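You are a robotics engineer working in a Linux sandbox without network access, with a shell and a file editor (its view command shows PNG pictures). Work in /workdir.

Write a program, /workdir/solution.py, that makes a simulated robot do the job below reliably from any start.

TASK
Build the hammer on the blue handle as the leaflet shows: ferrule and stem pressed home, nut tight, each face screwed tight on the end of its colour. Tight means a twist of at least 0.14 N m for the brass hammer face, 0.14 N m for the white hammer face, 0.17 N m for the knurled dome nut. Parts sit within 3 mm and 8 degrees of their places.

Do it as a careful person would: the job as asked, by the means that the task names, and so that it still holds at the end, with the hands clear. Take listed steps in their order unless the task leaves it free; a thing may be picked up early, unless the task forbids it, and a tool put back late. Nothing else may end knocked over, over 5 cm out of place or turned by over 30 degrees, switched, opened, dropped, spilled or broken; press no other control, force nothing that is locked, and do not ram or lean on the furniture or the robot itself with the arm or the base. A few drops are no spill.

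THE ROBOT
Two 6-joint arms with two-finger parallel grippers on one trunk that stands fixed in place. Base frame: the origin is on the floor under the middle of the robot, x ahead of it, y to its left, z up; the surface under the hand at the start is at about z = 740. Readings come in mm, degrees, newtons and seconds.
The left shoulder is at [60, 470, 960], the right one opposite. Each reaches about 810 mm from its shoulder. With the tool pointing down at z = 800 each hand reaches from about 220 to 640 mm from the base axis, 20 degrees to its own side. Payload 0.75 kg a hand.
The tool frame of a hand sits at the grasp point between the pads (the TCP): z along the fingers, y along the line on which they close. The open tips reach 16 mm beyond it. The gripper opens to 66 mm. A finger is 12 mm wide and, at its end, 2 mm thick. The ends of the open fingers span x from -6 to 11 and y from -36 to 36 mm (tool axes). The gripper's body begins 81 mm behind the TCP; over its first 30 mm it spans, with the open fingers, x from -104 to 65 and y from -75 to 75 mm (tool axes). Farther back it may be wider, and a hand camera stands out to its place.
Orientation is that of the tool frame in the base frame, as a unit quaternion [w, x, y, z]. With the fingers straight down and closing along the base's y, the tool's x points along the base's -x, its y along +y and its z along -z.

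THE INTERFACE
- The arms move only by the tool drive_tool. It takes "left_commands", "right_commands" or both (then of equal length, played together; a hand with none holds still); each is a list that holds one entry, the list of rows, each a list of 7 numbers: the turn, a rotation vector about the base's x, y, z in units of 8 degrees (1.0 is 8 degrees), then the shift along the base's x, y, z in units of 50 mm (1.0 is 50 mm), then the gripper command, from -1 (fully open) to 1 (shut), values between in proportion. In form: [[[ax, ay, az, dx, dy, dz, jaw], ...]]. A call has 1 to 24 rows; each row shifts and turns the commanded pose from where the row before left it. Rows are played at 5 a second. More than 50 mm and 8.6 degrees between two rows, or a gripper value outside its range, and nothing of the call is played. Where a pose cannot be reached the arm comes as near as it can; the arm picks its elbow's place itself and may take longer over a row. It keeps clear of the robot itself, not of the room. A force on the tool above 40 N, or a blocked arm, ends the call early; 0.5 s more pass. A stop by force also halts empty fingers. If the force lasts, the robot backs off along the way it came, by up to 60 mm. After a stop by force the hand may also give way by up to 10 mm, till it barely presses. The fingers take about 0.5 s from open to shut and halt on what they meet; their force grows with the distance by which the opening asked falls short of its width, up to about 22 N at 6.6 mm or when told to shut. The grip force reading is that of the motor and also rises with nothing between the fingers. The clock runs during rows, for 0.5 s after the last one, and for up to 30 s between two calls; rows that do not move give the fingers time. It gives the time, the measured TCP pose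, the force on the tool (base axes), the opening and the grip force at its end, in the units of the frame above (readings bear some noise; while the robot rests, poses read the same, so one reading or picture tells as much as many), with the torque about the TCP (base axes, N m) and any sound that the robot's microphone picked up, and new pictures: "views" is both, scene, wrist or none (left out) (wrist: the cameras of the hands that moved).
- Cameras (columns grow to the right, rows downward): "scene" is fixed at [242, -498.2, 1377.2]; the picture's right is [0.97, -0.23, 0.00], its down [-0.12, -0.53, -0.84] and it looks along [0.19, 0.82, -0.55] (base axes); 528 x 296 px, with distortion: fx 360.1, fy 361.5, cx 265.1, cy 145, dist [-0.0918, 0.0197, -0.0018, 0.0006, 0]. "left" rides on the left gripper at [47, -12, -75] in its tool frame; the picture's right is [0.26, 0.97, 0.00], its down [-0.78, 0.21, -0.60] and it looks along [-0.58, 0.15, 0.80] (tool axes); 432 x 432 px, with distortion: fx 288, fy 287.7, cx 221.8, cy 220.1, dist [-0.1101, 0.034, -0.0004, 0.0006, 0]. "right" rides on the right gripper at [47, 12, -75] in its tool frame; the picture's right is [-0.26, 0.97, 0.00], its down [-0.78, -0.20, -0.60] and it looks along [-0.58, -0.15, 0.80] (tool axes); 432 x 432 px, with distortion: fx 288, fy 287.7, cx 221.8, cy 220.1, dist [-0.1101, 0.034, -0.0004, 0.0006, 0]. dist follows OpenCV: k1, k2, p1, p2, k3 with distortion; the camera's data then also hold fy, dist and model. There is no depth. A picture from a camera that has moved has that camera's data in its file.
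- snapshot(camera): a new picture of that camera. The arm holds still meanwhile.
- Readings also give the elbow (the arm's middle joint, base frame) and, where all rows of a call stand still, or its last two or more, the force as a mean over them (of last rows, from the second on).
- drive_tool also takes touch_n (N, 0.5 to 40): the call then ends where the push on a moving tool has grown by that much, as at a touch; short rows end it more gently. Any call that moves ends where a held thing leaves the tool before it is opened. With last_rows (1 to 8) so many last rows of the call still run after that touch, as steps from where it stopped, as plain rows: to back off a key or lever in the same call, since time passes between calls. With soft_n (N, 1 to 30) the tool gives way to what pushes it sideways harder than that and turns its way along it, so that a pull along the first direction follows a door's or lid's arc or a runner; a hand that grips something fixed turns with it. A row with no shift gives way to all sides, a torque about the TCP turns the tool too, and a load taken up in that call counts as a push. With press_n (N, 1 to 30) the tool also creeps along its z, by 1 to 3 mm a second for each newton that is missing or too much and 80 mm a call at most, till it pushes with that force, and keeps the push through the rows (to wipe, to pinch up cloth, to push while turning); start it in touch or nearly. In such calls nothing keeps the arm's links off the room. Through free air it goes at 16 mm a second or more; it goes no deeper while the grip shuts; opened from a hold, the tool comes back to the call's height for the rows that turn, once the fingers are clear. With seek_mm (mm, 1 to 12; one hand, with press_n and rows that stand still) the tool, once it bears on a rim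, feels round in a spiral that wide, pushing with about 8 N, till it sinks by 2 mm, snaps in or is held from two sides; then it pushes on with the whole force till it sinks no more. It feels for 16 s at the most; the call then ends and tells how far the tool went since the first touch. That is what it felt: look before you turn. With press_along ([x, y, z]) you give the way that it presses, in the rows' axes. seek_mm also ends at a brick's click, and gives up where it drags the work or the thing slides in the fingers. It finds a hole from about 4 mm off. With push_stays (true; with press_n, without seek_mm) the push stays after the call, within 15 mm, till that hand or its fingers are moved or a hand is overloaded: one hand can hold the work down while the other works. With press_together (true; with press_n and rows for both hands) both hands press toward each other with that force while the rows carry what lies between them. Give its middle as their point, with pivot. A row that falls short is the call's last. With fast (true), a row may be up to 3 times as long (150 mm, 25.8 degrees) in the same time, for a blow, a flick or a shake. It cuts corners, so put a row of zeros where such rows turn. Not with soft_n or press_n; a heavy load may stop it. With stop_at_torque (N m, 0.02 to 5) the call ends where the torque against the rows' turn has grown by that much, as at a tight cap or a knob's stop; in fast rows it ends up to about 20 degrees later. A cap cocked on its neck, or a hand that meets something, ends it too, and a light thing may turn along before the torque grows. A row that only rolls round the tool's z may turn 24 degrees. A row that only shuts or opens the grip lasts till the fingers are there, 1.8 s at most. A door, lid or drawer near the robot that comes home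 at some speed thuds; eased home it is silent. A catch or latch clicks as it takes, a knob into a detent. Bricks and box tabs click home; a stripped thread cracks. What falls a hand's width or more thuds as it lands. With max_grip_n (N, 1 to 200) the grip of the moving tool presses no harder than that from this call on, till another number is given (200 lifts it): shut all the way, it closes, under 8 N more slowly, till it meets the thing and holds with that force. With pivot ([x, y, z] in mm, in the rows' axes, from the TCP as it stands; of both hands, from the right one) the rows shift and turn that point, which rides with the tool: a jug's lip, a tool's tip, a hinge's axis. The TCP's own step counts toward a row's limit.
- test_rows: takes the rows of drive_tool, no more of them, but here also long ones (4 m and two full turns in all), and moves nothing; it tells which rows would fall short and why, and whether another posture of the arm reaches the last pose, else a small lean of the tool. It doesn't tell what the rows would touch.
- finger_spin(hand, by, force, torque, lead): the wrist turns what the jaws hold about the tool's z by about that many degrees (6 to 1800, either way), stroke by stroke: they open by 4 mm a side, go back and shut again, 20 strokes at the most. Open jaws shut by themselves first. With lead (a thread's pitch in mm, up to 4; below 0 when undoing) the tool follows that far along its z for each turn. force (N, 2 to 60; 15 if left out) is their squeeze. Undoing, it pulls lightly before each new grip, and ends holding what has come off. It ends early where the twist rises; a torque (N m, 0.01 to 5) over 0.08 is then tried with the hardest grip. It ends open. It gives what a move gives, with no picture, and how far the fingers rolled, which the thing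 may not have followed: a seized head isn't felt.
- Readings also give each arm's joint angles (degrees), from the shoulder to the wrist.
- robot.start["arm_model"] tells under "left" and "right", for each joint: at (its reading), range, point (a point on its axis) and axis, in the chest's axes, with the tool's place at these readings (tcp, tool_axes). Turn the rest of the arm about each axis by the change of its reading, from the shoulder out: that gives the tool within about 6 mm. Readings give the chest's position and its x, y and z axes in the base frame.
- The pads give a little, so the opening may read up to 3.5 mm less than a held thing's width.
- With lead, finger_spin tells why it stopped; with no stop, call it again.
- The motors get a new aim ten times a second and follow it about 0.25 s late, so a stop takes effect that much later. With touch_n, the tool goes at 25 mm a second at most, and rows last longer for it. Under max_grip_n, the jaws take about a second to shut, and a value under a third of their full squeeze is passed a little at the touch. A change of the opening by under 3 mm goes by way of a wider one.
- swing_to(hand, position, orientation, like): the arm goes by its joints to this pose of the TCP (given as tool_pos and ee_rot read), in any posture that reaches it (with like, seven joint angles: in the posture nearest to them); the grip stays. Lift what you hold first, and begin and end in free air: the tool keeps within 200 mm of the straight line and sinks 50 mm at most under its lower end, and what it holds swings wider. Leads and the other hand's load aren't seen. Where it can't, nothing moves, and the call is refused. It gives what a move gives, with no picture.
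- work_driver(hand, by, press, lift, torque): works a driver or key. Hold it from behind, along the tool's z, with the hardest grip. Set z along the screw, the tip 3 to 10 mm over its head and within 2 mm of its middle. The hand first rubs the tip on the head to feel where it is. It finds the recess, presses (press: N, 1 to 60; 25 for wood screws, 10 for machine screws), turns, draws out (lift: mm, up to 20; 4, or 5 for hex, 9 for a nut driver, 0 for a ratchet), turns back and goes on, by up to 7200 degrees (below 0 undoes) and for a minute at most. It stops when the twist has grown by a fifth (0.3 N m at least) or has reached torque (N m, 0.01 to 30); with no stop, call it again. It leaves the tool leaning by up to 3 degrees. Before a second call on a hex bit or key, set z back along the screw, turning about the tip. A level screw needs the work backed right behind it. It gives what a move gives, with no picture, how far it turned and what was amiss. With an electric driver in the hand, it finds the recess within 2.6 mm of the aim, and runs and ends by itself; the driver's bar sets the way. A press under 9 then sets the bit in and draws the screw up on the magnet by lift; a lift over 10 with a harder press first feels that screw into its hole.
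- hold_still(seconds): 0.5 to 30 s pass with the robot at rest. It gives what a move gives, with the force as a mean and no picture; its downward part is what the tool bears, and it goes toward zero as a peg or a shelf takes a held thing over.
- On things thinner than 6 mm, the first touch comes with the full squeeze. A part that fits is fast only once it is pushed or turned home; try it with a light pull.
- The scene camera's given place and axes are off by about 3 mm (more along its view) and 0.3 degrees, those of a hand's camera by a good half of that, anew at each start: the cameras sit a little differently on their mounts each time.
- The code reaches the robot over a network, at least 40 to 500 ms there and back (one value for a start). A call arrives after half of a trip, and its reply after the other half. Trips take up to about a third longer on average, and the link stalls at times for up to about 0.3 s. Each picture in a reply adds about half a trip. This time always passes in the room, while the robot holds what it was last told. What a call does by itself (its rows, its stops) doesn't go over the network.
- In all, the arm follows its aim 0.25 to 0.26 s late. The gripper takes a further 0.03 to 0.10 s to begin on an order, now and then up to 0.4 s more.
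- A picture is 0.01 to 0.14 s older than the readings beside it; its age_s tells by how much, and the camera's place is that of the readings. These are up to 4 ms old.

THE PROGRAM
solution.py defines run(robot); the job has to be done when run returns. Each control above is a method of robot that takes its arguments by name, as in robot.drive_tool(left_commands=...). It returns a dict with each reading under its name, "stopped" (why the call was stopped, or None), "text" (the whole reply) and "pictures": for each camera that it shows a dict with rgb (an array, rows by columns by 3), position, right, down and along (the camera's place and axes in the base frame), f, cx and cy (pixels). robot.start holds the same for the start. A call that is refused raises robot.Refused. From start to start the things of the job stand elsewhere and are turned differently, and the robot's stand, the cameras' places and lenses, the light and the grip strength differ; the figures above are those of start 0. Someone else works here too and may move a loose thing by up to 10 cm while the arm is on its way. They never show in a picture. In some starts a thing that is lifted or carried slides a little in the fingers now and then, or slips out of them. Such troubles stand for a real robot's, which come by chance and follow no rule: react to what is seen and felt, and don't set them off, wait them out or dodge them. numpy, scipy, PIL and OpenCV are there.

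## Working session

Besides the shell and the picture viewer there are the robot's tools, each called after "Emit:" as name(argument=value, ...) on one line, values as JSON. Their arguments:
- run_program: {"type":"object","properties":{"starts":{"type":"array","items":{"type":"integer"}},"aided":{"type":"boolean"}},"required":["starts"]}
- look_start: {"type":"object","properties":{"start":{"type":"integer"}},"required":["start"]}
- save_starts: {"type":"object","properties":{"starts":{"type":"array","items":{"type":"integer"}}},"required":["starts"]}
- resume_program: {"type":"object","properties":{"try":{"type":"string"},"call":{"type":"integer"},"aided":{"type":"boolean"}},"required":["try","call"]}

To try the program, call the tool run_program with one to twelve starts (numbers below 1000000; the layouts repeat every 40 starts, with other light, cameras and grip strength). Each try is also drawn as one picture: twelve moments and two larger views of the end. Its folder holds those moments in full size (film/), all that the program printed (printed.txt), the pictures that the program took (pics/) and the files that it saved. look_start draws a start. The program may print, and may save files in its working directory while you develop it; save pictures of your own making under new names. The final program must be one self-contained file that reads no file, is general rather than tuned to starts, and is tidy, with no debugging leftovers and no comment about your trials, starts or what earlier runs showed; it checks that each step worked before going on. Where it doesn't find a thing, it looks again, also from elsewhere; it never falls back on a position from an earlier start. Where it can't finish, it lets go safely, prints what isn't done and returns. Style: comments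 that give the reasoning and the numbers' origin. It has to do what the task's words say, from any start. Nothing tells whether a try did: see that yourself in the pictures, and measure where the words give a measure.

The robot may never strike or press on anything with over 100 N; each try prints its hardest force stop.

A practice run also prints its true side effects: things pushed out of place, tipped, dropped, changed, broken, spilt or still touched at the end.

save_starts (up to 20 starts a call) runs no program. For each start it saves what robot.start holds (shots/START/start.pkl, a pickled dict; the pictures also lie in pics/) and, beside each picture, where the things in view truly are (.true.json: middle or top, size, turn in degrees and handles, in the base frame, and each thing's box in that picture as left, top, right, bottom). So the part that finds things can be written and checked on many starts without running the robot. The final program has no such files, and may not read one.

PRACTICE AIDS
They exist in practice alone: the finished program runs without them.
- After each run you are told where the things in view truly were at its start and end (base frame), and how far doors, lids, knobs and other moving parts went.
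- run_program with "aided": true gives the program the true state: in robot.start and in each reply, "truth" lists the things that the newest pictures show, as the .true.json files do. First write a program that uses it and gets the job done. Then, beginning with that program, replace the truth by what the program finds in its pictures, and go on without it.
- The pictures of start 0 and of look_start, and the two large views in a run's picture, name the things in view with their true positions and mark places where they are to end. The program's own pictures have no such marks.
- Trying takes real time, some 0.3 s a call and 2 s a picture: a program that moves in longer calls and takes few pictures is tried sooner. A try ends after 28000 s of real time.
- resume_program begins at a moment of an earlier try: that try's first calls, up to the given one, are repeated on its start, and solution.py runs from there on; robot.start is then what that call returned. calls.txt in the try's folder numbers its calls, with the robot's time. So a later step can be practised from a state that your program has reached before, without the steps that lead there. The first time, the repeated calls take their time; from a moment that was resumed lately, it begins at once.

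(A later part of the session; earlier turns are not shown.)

```bash
cd /workdir && cat runs/013_start{6,21}/dbg.txt | tr -s ' ' | grep -v sight | cut -c1-330
```

```text
[15] mount 0.900515058498855 [-0.05 -0.66 -1.33 0.05 0.02 0.07]
[15] [ 3.49 -0.94 -0.92 -0.25 -0.08 0.5 0.13 0.31 0.21 -1.78 -0.14 -0.43 0.51 0.13 -1.14 0.15 -0. -0. ]
[27] mount 0.8842668712957489 [ 0.47 1.28 1.93 -0.22 -0.18 -0.01]
[27] [ 5.78 -3.71 -0.09 -0.07 0.03 -0.85 -0.21 -0.02 0.08 2.54 1.14 0.18 -0.28 0.21 -1.05 -0.06 0.21 0. ]
[28] choose gap 24.39815945453598 [-45.79 26.93 112.9 1.59 40.29 -14.6 ]
[30] seen ferrule [-0.08 0.13 -0.75 -0.02 -0. 0. ] 0.7932642455594507
[32] call swing_to {'hand': 'left', 'position': [313.86696727413135, 207.38444049798017, 757.5226955455948], 'orientation': [-0.026533872399831578, 0.28349505234369937, 0.958282072837254, 0.02493948256978485], 'like': [45.8, 22.7, 0.0, 111.5, -2.1, 41.6, 15.4]} stopped= stopped (left hand): the force on the tool passed its limit
[33] call swing_to {'hand': 'left', 'position': [295.48066854982386, 224.55482927881155, 734.6182564718974], 'orientation': [-0.06771235817982656, 0.28685018435611725, 0.9544539652346984, 0.04636417293934451], 'like': [45.8, 22.9, 0.0, 111.6, -2.1, 40.4, 15.4]} stopped= stopped (left hand): the force on the tool passed its limit
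[34] call swing_to {'hand': 'left', 'position': [276.02735799229816, 243.42723057081128, 715.02660447062], 'orientation': [-0.10870569940312753, 0.2762565388584961, 0.9523906869198292, 0.06940731318511505], 'like': [45.8, 23.1, 0.0, 111.5, -2.2, 40.1, 14.9]} stopped= stopped (left hand): the force on the tool passed its limit at
[35] call swing_to {'hand': 'left', 'position': [257.2728437164735, 267.5839352623609, 694.16172755324], 'orientation': [-0.15317260020899007, 0.27213131980937855, 0.945688354116971, 0.09031188300305157], 'like': [46.1, 23.3, 0.0, 111.5, -2.2, 39.6, 15.0]} stopped= stopped (left hand): the force on the tool passed its limit at 5
[36] call swing_to {'hand': 'left', 'position': [233.8928465125933, 291.57748699390976, 678.2543787768886], 'orientation': [-0.1996521892253037, 0.2627446329786521, 0.9366353227911013, 0.11755225764938129], 'like': [46.0, 23.4, 0.0, 111.5, -1.9, 38.9, 14.6]} stopped= stopped (left hand): the force on the tool passed its limit at
[37] call swing_to {'hand': 'left', 'position': [209.56720347829008, 316.52792510850446, 667.8171027771797], 'orientation': [-0.24888452559501315, 0.2523800913397319, 0.9239874508797303, 0.1435547736282981], 'like': [46.1, 23.6, 0.0, 111.3, -2.0, 38.6, 14.6]} stopped= stopped (left hand): the force on the tool passed its limit a
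[38] call swing_to {'hand': 'left', 'position': [184.0099303446087, 341.6570827045607, 661.6620380907669], 'orientation': [-0.2980712421244669, 0.24094235108828974, 0.9079794209962873, 0.16933307154147878], 'like': [46.1, 23.7, 0.0, 111.2, -2.2, 38.5, 14.7]} stopped= stopped (left hand): the force on the tool passed its limit at
[38] miss [-28.4 -7.85 -29.72 1.27 -6.74 0.86]
[39] call drive_tool {} stopped= None stops so far: 7, the hardest at 64 N
[39] shut left w 0.0 F [-1.7 2.8 1.4] T [-0.25 -0.34 -0.03] lead [ 0.75 25.35 11.83 -3.27 9.64 -0.36] part [-113.12 41.45 -0.38] ax [-0. 0.02 57.3 ]
[40] call drive_tool {} stopped= None stops so far: 7, the hardest at 64 N
[41] inhand [ 0.33 -0.08 -0.18 -1.14 2.12 -0. ] 133 0.09 sd [0.1 0.11 0.63 1.08 0.93 0.1 ] centre [-88.03 9.98 41.14] tilt 0.5 TRUTH ferrule [-109. 48. 6.] tilt 0 yaw -170.0 @41 {}
[41] lifted left w 0.0 F [-1.9 0.4 -4.6] T [-0.05 -0.11 0.05] lead [ 0.77 16.51 17.77 -1.86 11.42 -1.01] part [-88.05 9.94 35.34] ax [ 0.28 0.37 57.29]
[41] choose gap 26.0 [-39.75 27.83 72.99 3.16 70.29 -23. ]
[42] call drive_tool {} stopped= None stops so far: 7, the hardest at 64 N
[43] inhand [ 0.55 0.48 -2.81 1.03 0.46 -0. ] 132 0.11 sd [0.08 0.11 0.52 1.02 0.83 0.1 ] centre [ 42.14 -54. 111.27] tilt 6.7 TRUTH ferrule [-109. 48. 6.] tilt 0 yaw -170.0 @43 {}
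[44] call swing_to {'hand': 'left', 'position': [268.1586127207896, 305.54016774157583, 838.0245910444855], 'orientation': [-0.27609030947034985, 0.05655103934510473, 0.9520804897703045, 0.11882281752379113], 'like': [44.4, 48.8, 0.0, 43.5, -10.3, 81.2, 22.4]} stopped= None heard: thud | stops so far: 7, the hardest at 64 N
[45] call swing_to {'hand': 'left', 'position': [464.5352349556983, 138.98953673472784, 955.6341676365373], 'orientation': [0.08282922594318318, 0.16036010749622268, 0.9835686935529785, -0.004071893409709833], 'like': [35.0, 23.5, 0.0, 113.4, 4.6, 79.0, 25.3]} stopped= None heard: thud | stops so far: 7, the hardest at 64 N
[46] inhand [ 0.17 -0.15 1.07 0.68 0.65 0. ] 133 0.09 sd [0.1 0.12 0.6 0.95 0.83 0.1 ] centre [ -5.14 -0.12 150.97] tilt 2.7 TRUTH ferrule [-196. -85. -694.] tilt 83 yaw -86.0 @44 {}
[47] call swing_to {'hand': 'left', 'position': [469.9381859612296, 150.6567666448866, 986.4515481337929], 'orientation': [0.11660537130246115, 0.1407835746945825, 0.9829712422094723, -0.01872723868585233], 'like': [40.8, 29.2, 0.0, 70.4, -4.6, 73.9, 23.8]} stopped= None stops so far: 7, the hardest at 64 N
[48] call swing_to {'hand': 'left', 'position': [462.71660304139255, 138.63025357896367, 962.3816139489625], 'orientation': [0.09101306157250719, 0.15085264818335253, 0.9843056643958892, -0.01012226246625883], 'like': [40.1, 26.1, 0.0, 71.3, -5.4, 72.2, 24.3]} stopped= None stops so far: 7, the hardest at 64 N
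[49] call swing_to {'hand': 'left', 'position': [470.8118345661607, 144.38098452317064, 982.7166902005085], 'orientation': [0.1164725200845379, 0.1493571467304109, 0.9817308934211523, -0.01819471594210255], 'like': [41.0, 27.8, 0.0, 71.4, -5.0, 72.8, 24.5]} stopped= None stops so far: 7, the hardest at 64 N
[50] call swing_to {'hand': 'left', 'position': [468.7131230920958, 146.32876912895057, 978.1038458371344], 'orientation': [0.11254605848239611, 0.14508551962333402, 0.9828675614276857, -0.015966634238264936], 'like': [40.7, 27.4, 0.0, 70.9, -5.3, 72.6, 24.2]} stopped= None stops so far: 7, the hardest at 64 N
[51] call swing_to {'hand': 'left', 'position': [464.87291388771, 142.48089173448676, 964.1790635937621], 'orientation': [0.09451940396480062, 0.14619855556769976, 0.9846827506136608, -0.009588809517975253], 'like': [40.6, 27.0, 0.0, 71.7, -5.3, 71.5, 24.2]} stopped= None stops so far: 7, the hardest at 64 N
[52] call swing_to {'hand': 'left', 'position': [467.52796674440924, 141.96754201905213, 980.0512967161955], 'orientation': [0.11230399400419701, 0.15136347246910237, 0.9819464043031113, -0.01606770702344788], 'like': [40.6, 27.4, 0.0, 71.7, -5.2, 72.4, 24.6]} stopped= None stops so far: 7, the hardest at 64 N
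[53] call swing_to {'hand': 'left', 'position': [465.70080883953557, 141.83103609283955, 978.0917389354225], 'orientation': [0.10969875312198774, 0.15317026421064067, 0.9819255607264857, -0.01808996730511528], 'like': [40.6, 27.5, 0.0, 71.3, -5.5, 72.6, 24.7]} stopped= None stops so far: 7, the hardest at 64 N
[53] hover left w 0.0 F [ 7.5 -6.7 -1.6] T [0.13 0.07 0.14] lead [-0.14 -2. -0.36 -0.07 -0.23 0.49] part [ 0.11 -1.01 156.69] ax [ 0.03 0.15 57.3 ]
[54] call drive_tool {'press_n': 3, 'press_along': [np.float64(-0.007344077064440037), np.float64(-0.002109448929795833), np.float64(-0.999970806952525)]} stopped= None stops so far: 7, the hardest at 64 N
[54] press 3 left w 0.0 F [ 1.9 -1.8 3.3] T [ 0.07 0.14 -0.04] lead [-0.13 -1.88 -5.07 -0.08 6.09 0.5 ] part [ 1.6 -2.71 133.74] ax [-1.23 1.31 57.27]
[55] TRUTH ferrule [-221. -75. -702.] tilt 180 yaw -141.0 @55 {}
[56] call drive_tool {'press_n': 8, 'press_along': [np.float64(-0.007344077064440037), np.float64(-0.002109448929795833), np.float64(-0.999970806952525)]} stopped= None stops so far: 7, the hardest at 64 N
[56] press 8 left w 0.0 F [ 1.7 -0.4 3.7] T [ 0.05 0.17 -0.1 ] lead [-0.09 -4.1 -9.64 -0.42 12.84 1.26] part [ 0.86 -1.97 92.18] ax [-1.27 1.26 57.27]
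[57] TRUTH ferrule [-221. -75. -702.] tilt 180 yaw -141.0 @57 {}
[58] call drive_tool {'press_n': 15, 'press_along': [np.float64(-0.007344077064440037), np.float64(-0.002109448929795833), np.float64(-0.999970806952525)]} stopped= None stops so far: 7, the hardest at 64 N
[58] press 15 left w 0.0 F [ 2.1 -0.9 2.8] T [ 0.07 0.14 -0.03] lead [ -0.06 -10.67 -14.45 -1.32 24.16 2.89] part [ 0.88 -1.1 14.29] ax [-1.37 1.14 57.27]
[59] TRUTH ferrule [-221. -75. -702.] tilt 180 yaw -141.0 @59 {}
[60] call drive_tool {'press_n': 25, 'press_along': [np.float64(-0.007344077064440037), np.float64(-0.002109448929795833), np.float64(-0.999970806952525)]} stopped= None stops so far: 7, the hardest at 64 N
[60] press 25 left w 0.0 F [-11.2 9.9 24.8] T [ 0.29 0.44 -0.06] lead [ -0. -15.58 -15.54 -2.56 31.89 4.37] part [ 6.82 -4.72 -31.07] ax [-2.94 2.06 57.18]
[61] TRUTH ferrule [-221. -75. -702.] tilt 180 yaw -141.0 @61 {}
[62] call swing_to {'hand': 'left', 'position': [474.5424553237146, 135.19846700380776, 785.9186989533038], 'orientation': [0.13097912667284087, 0.15154654939431778, 0.9792575122852153, -0.03054237017107598], 'like': [40.8, 40.9, 0.0, 86.4, -7.6, 40.1, 28.5]} stopped= None stops so far: 7, the hardest at 64 N
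[62] sync left w 0.0 F [-2.1 2.2 0.8] T [-0.12 -0.04 -0.01] lead [ 0.06 -1.2 -0.63 0.01 -0.07 0.11] part [ 7.01 -4.92 -30.77] ax [-2.93 2.06 57.18]
[63] inhand [ 0.23 -0.01 0.66 -2.16 0.27 0. ] 133 0.08 sd [0.1 0.12 0.63 1.05 0.92 0.1 ] centre [ 6.65 -4.66 -25.68] tilt 3.2 TRUTH ferrule [-221. -75. -702.] tilt 180 yaw -141.0 @63 {}
[64] call drive_tool {} stopped= None stops so far: 7, the hardest at 64 N
[64] open left w 16.0 F [-2.8 1.7 -0.8] T [-0.13 -0.03 -0.01] lead [ 0.24 -1.13 -0.67 -0.02 0.05 0.31] tool [ 32.94 -12.55 19.76]
[65] call drive_tool {} stopped= None stops so far: 7, the hardest at 64 N
[66] TRUTH ferrule [-221. -75. -702.] tilt 180 yaw -141.0 @64 {}
[66] Traceback (most recent call last):
 File "solution.py", line 988, in run
 try: globals().get('main',_run)(LOG)
 ~~~~~~~~~~~~~~~~~~~~~~~~~~^^^^^
 File "solution.py", line 1077, in main
 pick(L,stem);hover(L,shift(123.6*Z),33)
 ~~~~^^^^^^^^
 File "solution.py", line 1053, in pick
 T=choose(a,p.pose@turn(Z,psis)@inv(g),w,[p]);rel=inv(p.pose)@T
 File "solution.py", line 1042, in choose
 if not len(ok): raise Trouble('no reach')
 ^^^^^^^^^^^^^^^^^^^^^^^^^
<run_path>.Trouble: no reach

[15] mount 0.9000037578366119 [ 1.37 0.86 2.45 -0.27 0.15 -0.21]
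[15] [ 0.16 1.92 4.05 0.46 0.32 -0.43 -0.11 -0.21 -0.26 3.31 1.19 -1.74 0.2 0.07 -1.06 0.12 -0.05 -0.01]
[27] mount 0.9190131146968838 [ 0.1 2.97 0.1 -0.32 -0.1 -0.16]
[27] [ 3.26 3.71 -1.58 0.22 -0.02 0.61 0.15 0. -0.33 -0.5 -0.21 2.41 -0.32 0.39 -0.96 -0.1 0.11 0.01]
[28] choose gap 10.521000000000038 [-55.57 52.24 62.48 -3.17 64.36 20.19]
[30] seen ferrule [-0.67 0.63 -0.26 -0.02 -0.02 -0. ] 0.5859536240556955
[37] miss [-0.24 0.13 0.02 0.02 0.01 0.14]
[38] shut left w 26.4 F [ 8.6 -13.3 0.2] T [0.01 0.1 0.09] lead [ 0.21 -2.03 -0.39 -0.15 0.14 0.3 ] part [-21.86 -90.16 -0.06] ax [-0.02 0.02 57.3 ]
[40] inhand [ 0.27 0.2 -0.84 0.16 -0.01 -0. ] 113 0.9 sd [0.06 0.04 0.14 0.29 0.25 0.1 ] centre [-23.36 -88.38 54.79] tilt 0.4 TRUTH ferrule [-23. -89. 54.] tilt 0 yaw 17.0 @40 {}
[40] lifted left w 26.4 F [-1.8 -0.5 -4.5] T [-0.03 -0.09 0.12] lead [ 0.21 -2.03 -1.38 0.05 0.29 0.34] part [-23.4 -88.38 48.99] ax [ 0.35 0.03 57.29]
[40] choose gap 26.0 [-47.64 29.34 75.98 -2.74 73.16 13.09]
[42] inhand [-0.05 0. 0.07 -0.25 0.13 0. ] 113 0.87 sd [0.07 0.04 0.14 0.29 0.28 0.1 ] centre [ 1.44 -3.23 182.64] tilt 0.4 TRUTH ferrule [ 2. -4. 182.] tilt 0 yaw 32.0 @42 {}
[45] inhand [-0. 0.01 0.05 0.08 -0.2 -0. ] 113 0.86 sd [0.07 0.04 0.14 0.31 0.27 0.1 ] centre [ 0.48 0.41 165.32] tilt 0.4 TRUTH ferrule [ 1. 0. 165.] tilt 0 yaw 32.0 @45 {}
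[52] hover left w 26.4 F [-1.9 2.9 1.5] T [-0.07 -0.01 0.08] lead [-0.51 -0.42 -0.48 0.33 0.14 -0.26] part [ 0.38 0.56 157.29] ax [ 0.01 0.11 57.3 ]
[53] call drive_tool {'press_n': 3, 'press_along': [np.float64(-0.003488581262880012), np.float64(0.005047894534093054), np.float64(-0.9999811741035652)]} stopped= None heard: snap
[53] press 3 left w 26.4 F [ 1.2 -1.8 5.4] T [-0.02 -0.08 0.05] lead [-0.43 -1.19 -2.25 0.26 3.03 -0.2 ] part [ 0.89 -0.65 141.65] ax [-0.26 0.32 57.29]
[54] TRUTH ferrule [ 0. 0. 147.] tilt 1 yaw 32.0 @54 {}
[55] press 8 left w 26.4 F [ 1.8 -0.9 12.8] T [0.26 0.17 0.05] lead [-0.4 -1.14 -2.34 0.27 3.43 -0.19] part [ 1.44 -1.68 141.6 ] ax [-0.49 0.6 57.29]
[56] TRUTH ferrule [ 0. -1. 147.] tilt 1 yaw 32.0 @56 {}
[57] press 15 left w 26.4 F [ 2.9 -2. 18.6] T [0.26 0.13 0.03] lead [-0.37 -0.77 -3.03 0.28 4.94 -0.36] part [ 2.92 -3.87 141.34] ax [-1.27 1.5 57.26]
[58] TRUTH ferrule [ 2. -2. 147.] tilt 2 yaw 32.0 @58 {}
[59] press 25 left w 26.4 F [ 2. -1.6 27.3] T [0.42 0.34 0.01] lead [-0.36 -0.57 -3.71 0.53 6.68 -0.65] part [ 4.41 -6.94 139.73] ax [-1.92 2.6 57.2 ]
[60] TRUTH ferrule [ 2. -4. 147.] tilt 3 yaw 33.0 @60 {}
[61] sync left w 26.4 F [-2.3 2.7 -1. ] T [-0.13 0.02 -0.09] lead [-0.04 -1.11 -0.58 0.01 -0.29 0.02] part [ 3.45 -6.11 140.3 ] ax [-1.85 2.29 57.22]
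[62] inhand [ 0.73 -0.25 -2.01 -3.97 -3.05 -0. ] 113 0.64 sd [0.07 0.05 0.15 0.49 0.4 0.1 ] centre [ 2.77 -5.41 148.01] tilt 7.5 TRUTH ferrule [ 1. -3. 148.] tilt 3 yaw 33.0 @62 {}
[63] open left w 42.4 F [ 2.2 -1.3 -0.3] T [ 0.03 0.11 -0.02] lead [-0.06 -1.12 -0.52 -0.09 -0.02 -0.07] tool [ 6.28 -10.58 160.01]
[65] TRUTH ferrule [ 0. -1. 147.] tilt 0 yaw 32.0 @65 {}
[65] choose gap 26.0 [-33.94 18.22 109.58 -3.08 51.39 11.73]
[67] seen stem [ 0.57 0.5 -0.85 -0.04 -0.02 0. ] 0.7907316154045992
[72] miss [-0.22 0.37 0.28 -0.09 -0.3 -0.01]
[73] shut left w 8.5 F [-3.9 1.5 3. ] T [-0.08 -0.14 -0.11] lead [ 0.29 -0.32 -0.28 -0.11 0.07 -0.05] part [ -5.4 143.52 -0.85] ax [-0.02 0.04 57.3 ]
[75] inhand [ 0.44 0.25 -0.73 0.32 -0.36 -0. ] 125 0.7 sd [0.2 0.07 0.32 0.06 0.14 0.1 ] centre [ -8.52 145.61 99.85] tilt 0.6 TRUTH stem [ -8. 145. 100.] tilt 1 yaw -43.0 @75 {}
[75] lifted left w 8.4 F [-0.6 -1. -6.9] T [-0.01 -0.13 0.05] lead [ 0.26 -1.82 -0.78 -0.09 -0.07 0.09] part [ -9.07 145.45 47.86] ax [ 0.6 0.17 57.29]
[75] choose gap 26.0 [-47.86 26.45 70.91 -2.63 81.45 72.81]
[77] inhand [ 1.14 -0.24 -1.66 -0.27 -0.91 -0. ] 124 0.76 sd [0.2 0.06 0.3 0.06 0.14 0.1 ] centre [ -0.65 -2.31 227.19] tilt 0.9 TRUTH stem [ 0. -3. 226.] tilt 0 yaw -118.0 @77 {}
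[80] inhand [-0.28 0.09 0.45 0.07 0.55 -0. ] 124 0.78 sd [0.2 0.07 0.31 0.06 0.14 0.1 ] centre [ 0.71 0.55 214.01] tilt 0.6 TRUTH stem [ 1. 0. 212.] tilt 1 yaw -117.0 @80 {}
[87] hover left w 8.4 F [ 2.7 -4.5 -3.3] T [ 0.03 0.13 -0.04] lead [ 0.34 -1.98 -1. 0.19 0.14 -0.38] part [ 1.26 -1.34 157.94] ax [-0.32 0.35 57.29]
[88] press 3 left w 8.4 F [ 7.8 -8.7 5. ] T [ 0.09 0.06 -0.04] lead [ 0.27 -1.23 -2.94 0.07 2.88 -0.36] part [ 4.98 -3.84 154.31] ax [-1.43 1.44 57.26]
[89] TRUTH stem [ 3. -2. 205.] tilt 2 yaw -118.0 @89 {}
[90] press 8 left w 8.4 F [ 3.7 -3.8 9.3] T [ 0.06 -0.07 -0.01] lead [ 0.21 -0.41 -4.3 0.07 4.48 -0.36] part [ 6.39 -4.76 154.21] ax [-2.12 2.23 57.21]
[91] TRUTH stem [ 3. -2. 205.] tilt 3 yaw -118.0 @91 {}
[92] press 15 left w 8.4 F [ 0.7 -1.7 17.3] T [0.23 0. 0.01] lead [ 0.24 0.48 -5.84 -0.05 6.69 -0.32] part [ 9.11 -7.28 154.09] ax [-3.23 3.33 57.11]
[93] TRUTH stem [ 4. -3. 205.] tilt 5 yaw -118.0 @93 {}
[94] press 25 left w 8.4 F [ 1.6 -2.9 28.2] T [0.36 0.03 0.11] lead [ 0.21 -0.15 -11.89 -0.07 14.67 -0.3 ] part [ 12.55 -11.08 118.06] ax [-4.08 4.32 56.99]
[95] TRUTH stem [ 3. -2. 204.] tilt 6 yaw -115.0 @95 {}
[96] sync left w 8.4 F [-2.6 3.1 -1.6] T [-0.02 0.04 -0.07] lead [ 0.06 -1.23 -0.71 0.05 -0.24 -0.1 ] part [ 11.26 -9.6 118.86] ax [-3.92 4.02 57.02]
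[97] inhand [-1.16 -0.73 0.62 -0.36 -0.17 0. ] 121 0.39 sd [0.29 0.1 0.46 0.11 0.19 0.1 ] centre [ 6.7 -6.81 170.01] tilt 6.0 TRUTH stem [ 3. -2. 205.] tilt 6 yaw -115.0 @97 {}
[98] open left w 24.4 F [-0.7 2.4 -2.2] T [-0.1 -0.03 -0.03] lead [-0. -1.29 -0.54 -0.06 -0.33 -0.14] tool [ 4.7 -5.96 205.23]
[100] TRUTH stem [ 0. 3. 204.] tilt 10 yaw -109.0 @100 {}
[100] choose gap 26.0 [-31.02 12.18 137.03 -2.99 29.83 44.48]
[102] choose gap 26.0 [-30.86 12.52 136.4 -3.03 30.11 44.69]
[104] seen sleeve [-0.56 0.61 1.44 -0. 0.02 -0. ] 0.567860522945622
[111] miss [-0.54 0.33 0.3 -0.16 -0.3 -0.2 ]
[112] shut left w 16.3 F [ 3.2 -1.2 -0.3] T [ 0. -0.06 0.02] lead [-0.34 -1.04 -0.09 0.13 -0.22 -0.13] part [-87.24 218.43 1.44] ax [ 0.02 0. 57.3 ]
[114] inhand [ 1.14 -0.17 -1.2 -0.2 0.17 0. ] 89 0.48 sd [0.11 0.06 0.2 0.19 0.18 0.1 ] centre [-89.42 220.7 69.19] tilt 0.6 TRUTH sleeve [-89. 219. 67.] tilt 1 yaw 120.0 @114 {}
[114] lifted left w 16.3 F [-0.5 0.7 -5.7] T [ 0. -0.11 0.04] lead [-0.27 -1.14 -0.66 -0.07 -0.15 0.17] part [-89.49 220.88 52.19] ax [ 0.23 -0.6 57.29]
[114] choose gap 26.0 [-47.66 27.72 73.81 -3.63 77.57 73.28]
[116] inhand [-1.08 -0.2 0.2 -1.72 -5.61 0. ] 78 0.34 sd [0.18 0.09 0.38 0.24 0.22 0.1 ] centre [ -1.64 -1.09 286.74] tilt 5.5 TRUTH sleeve [ -1. -3. 286.] tilt 1 yaw 75.0 @116 {}
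[118] inhand [ 0.8 -0.39 -2.04 0.48 0.07 -0. ] 83 0.32 sd [0.15 0.08 0.32 0.23 0.22 0.1 ] centre [ 0.06 0.12 277.49] tilt 0.7 TRUTH sleeve [ 0. -3. 275.] tilt 5 yaw 75.0 @118 {}
[124] hover left w 16.2 F [ 11.5 -12.9 4. ] T [0.03 0.11 0.09] lead [-0.32 -2.11 0.06 -0.06 -0.33 0.25] part [ -0.12 -0.06 253.41] ax [-0.05 -0.23 57.3 ]
[125] press 3 left w 16.2 F [ 9. -10.7 2.2] T [0.1 0. 0.06] lead [-0.32 -1.24 -4.32 0.13 3.5 0.19] part [ -0.59 -0.23 238.05] ax [-0.11 0.1 57.3 ]
[126] TRUTH sleeve [ -1. -3. 252.] tilt 5 yaw 74.0 @126 {}
[127] sync left w 16.2 F [ 7. -9. 1.7] T [ 0.04 0.11 -0.02] lead [ 0. -1.36 -0.61 -0.01 0.24 -0.15] part [ 0.06 -0.12 236.88] ax [-0.21 0.05 57.3 ]
[128] inhand [ 1.88 -0.47 -5.29 0.19 -1.17 -0. ] 85 0.44 sd [0.12 0.06 0.19 0.19 0.19 0.1 ] centre [ 0.33 1.18 259.37] tilt 1.1 TRUTH sleeve [ 0. -3. 251.] tilt 5 yaw 74.0 @128 {}
[129] call drive_tool {} stopped= None heard: snap, thud
[129] open left w 32.2 F [-4.2 4.1 -4.7] T [-0.04 -0.15 0.05] lead [ 0.05 -1.29 -0.68 0.15 -0.15 -0.09] tool [ -3.36 -3.83 263.74]
[131] TRUTH sleeve [-13. -92. 11.] tilt 92 yaw 128.0 @131 {}
```

```bash
cd /workdir && ls && wc -l src/*.py dev/*.py
```

```text
build.py
dev
mont.py
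pics
runs
shots
solution.py
src
start0
t.py
v
   146 src/a_geometry.py
   224 src/b_shapes.py
   179 src/c_vision.py
    84 src/d_linkage.py
   247 src/e_arm.py
    23 src/f_parts.py
    28 src/g_cell.py
    35 dev/ba.py
    24 dev/e1.py
    42 dev/e2.py
    13 dev/e3.py
    40 dev/em.py
    30 dev/fing.py
    46 dev/harness.py
    80 dev/kin.py
    35 dev/ld.py
   943 dev/lib.py
   108 dev/scene.py
    19 dev/t.py
    30 dev/t2.py
    45 dev/vis.py
    53 dev/x1.py
    18 dev/x2.py
    11 dev/x3.py
    76 dev/xc.py
  2579 total
```

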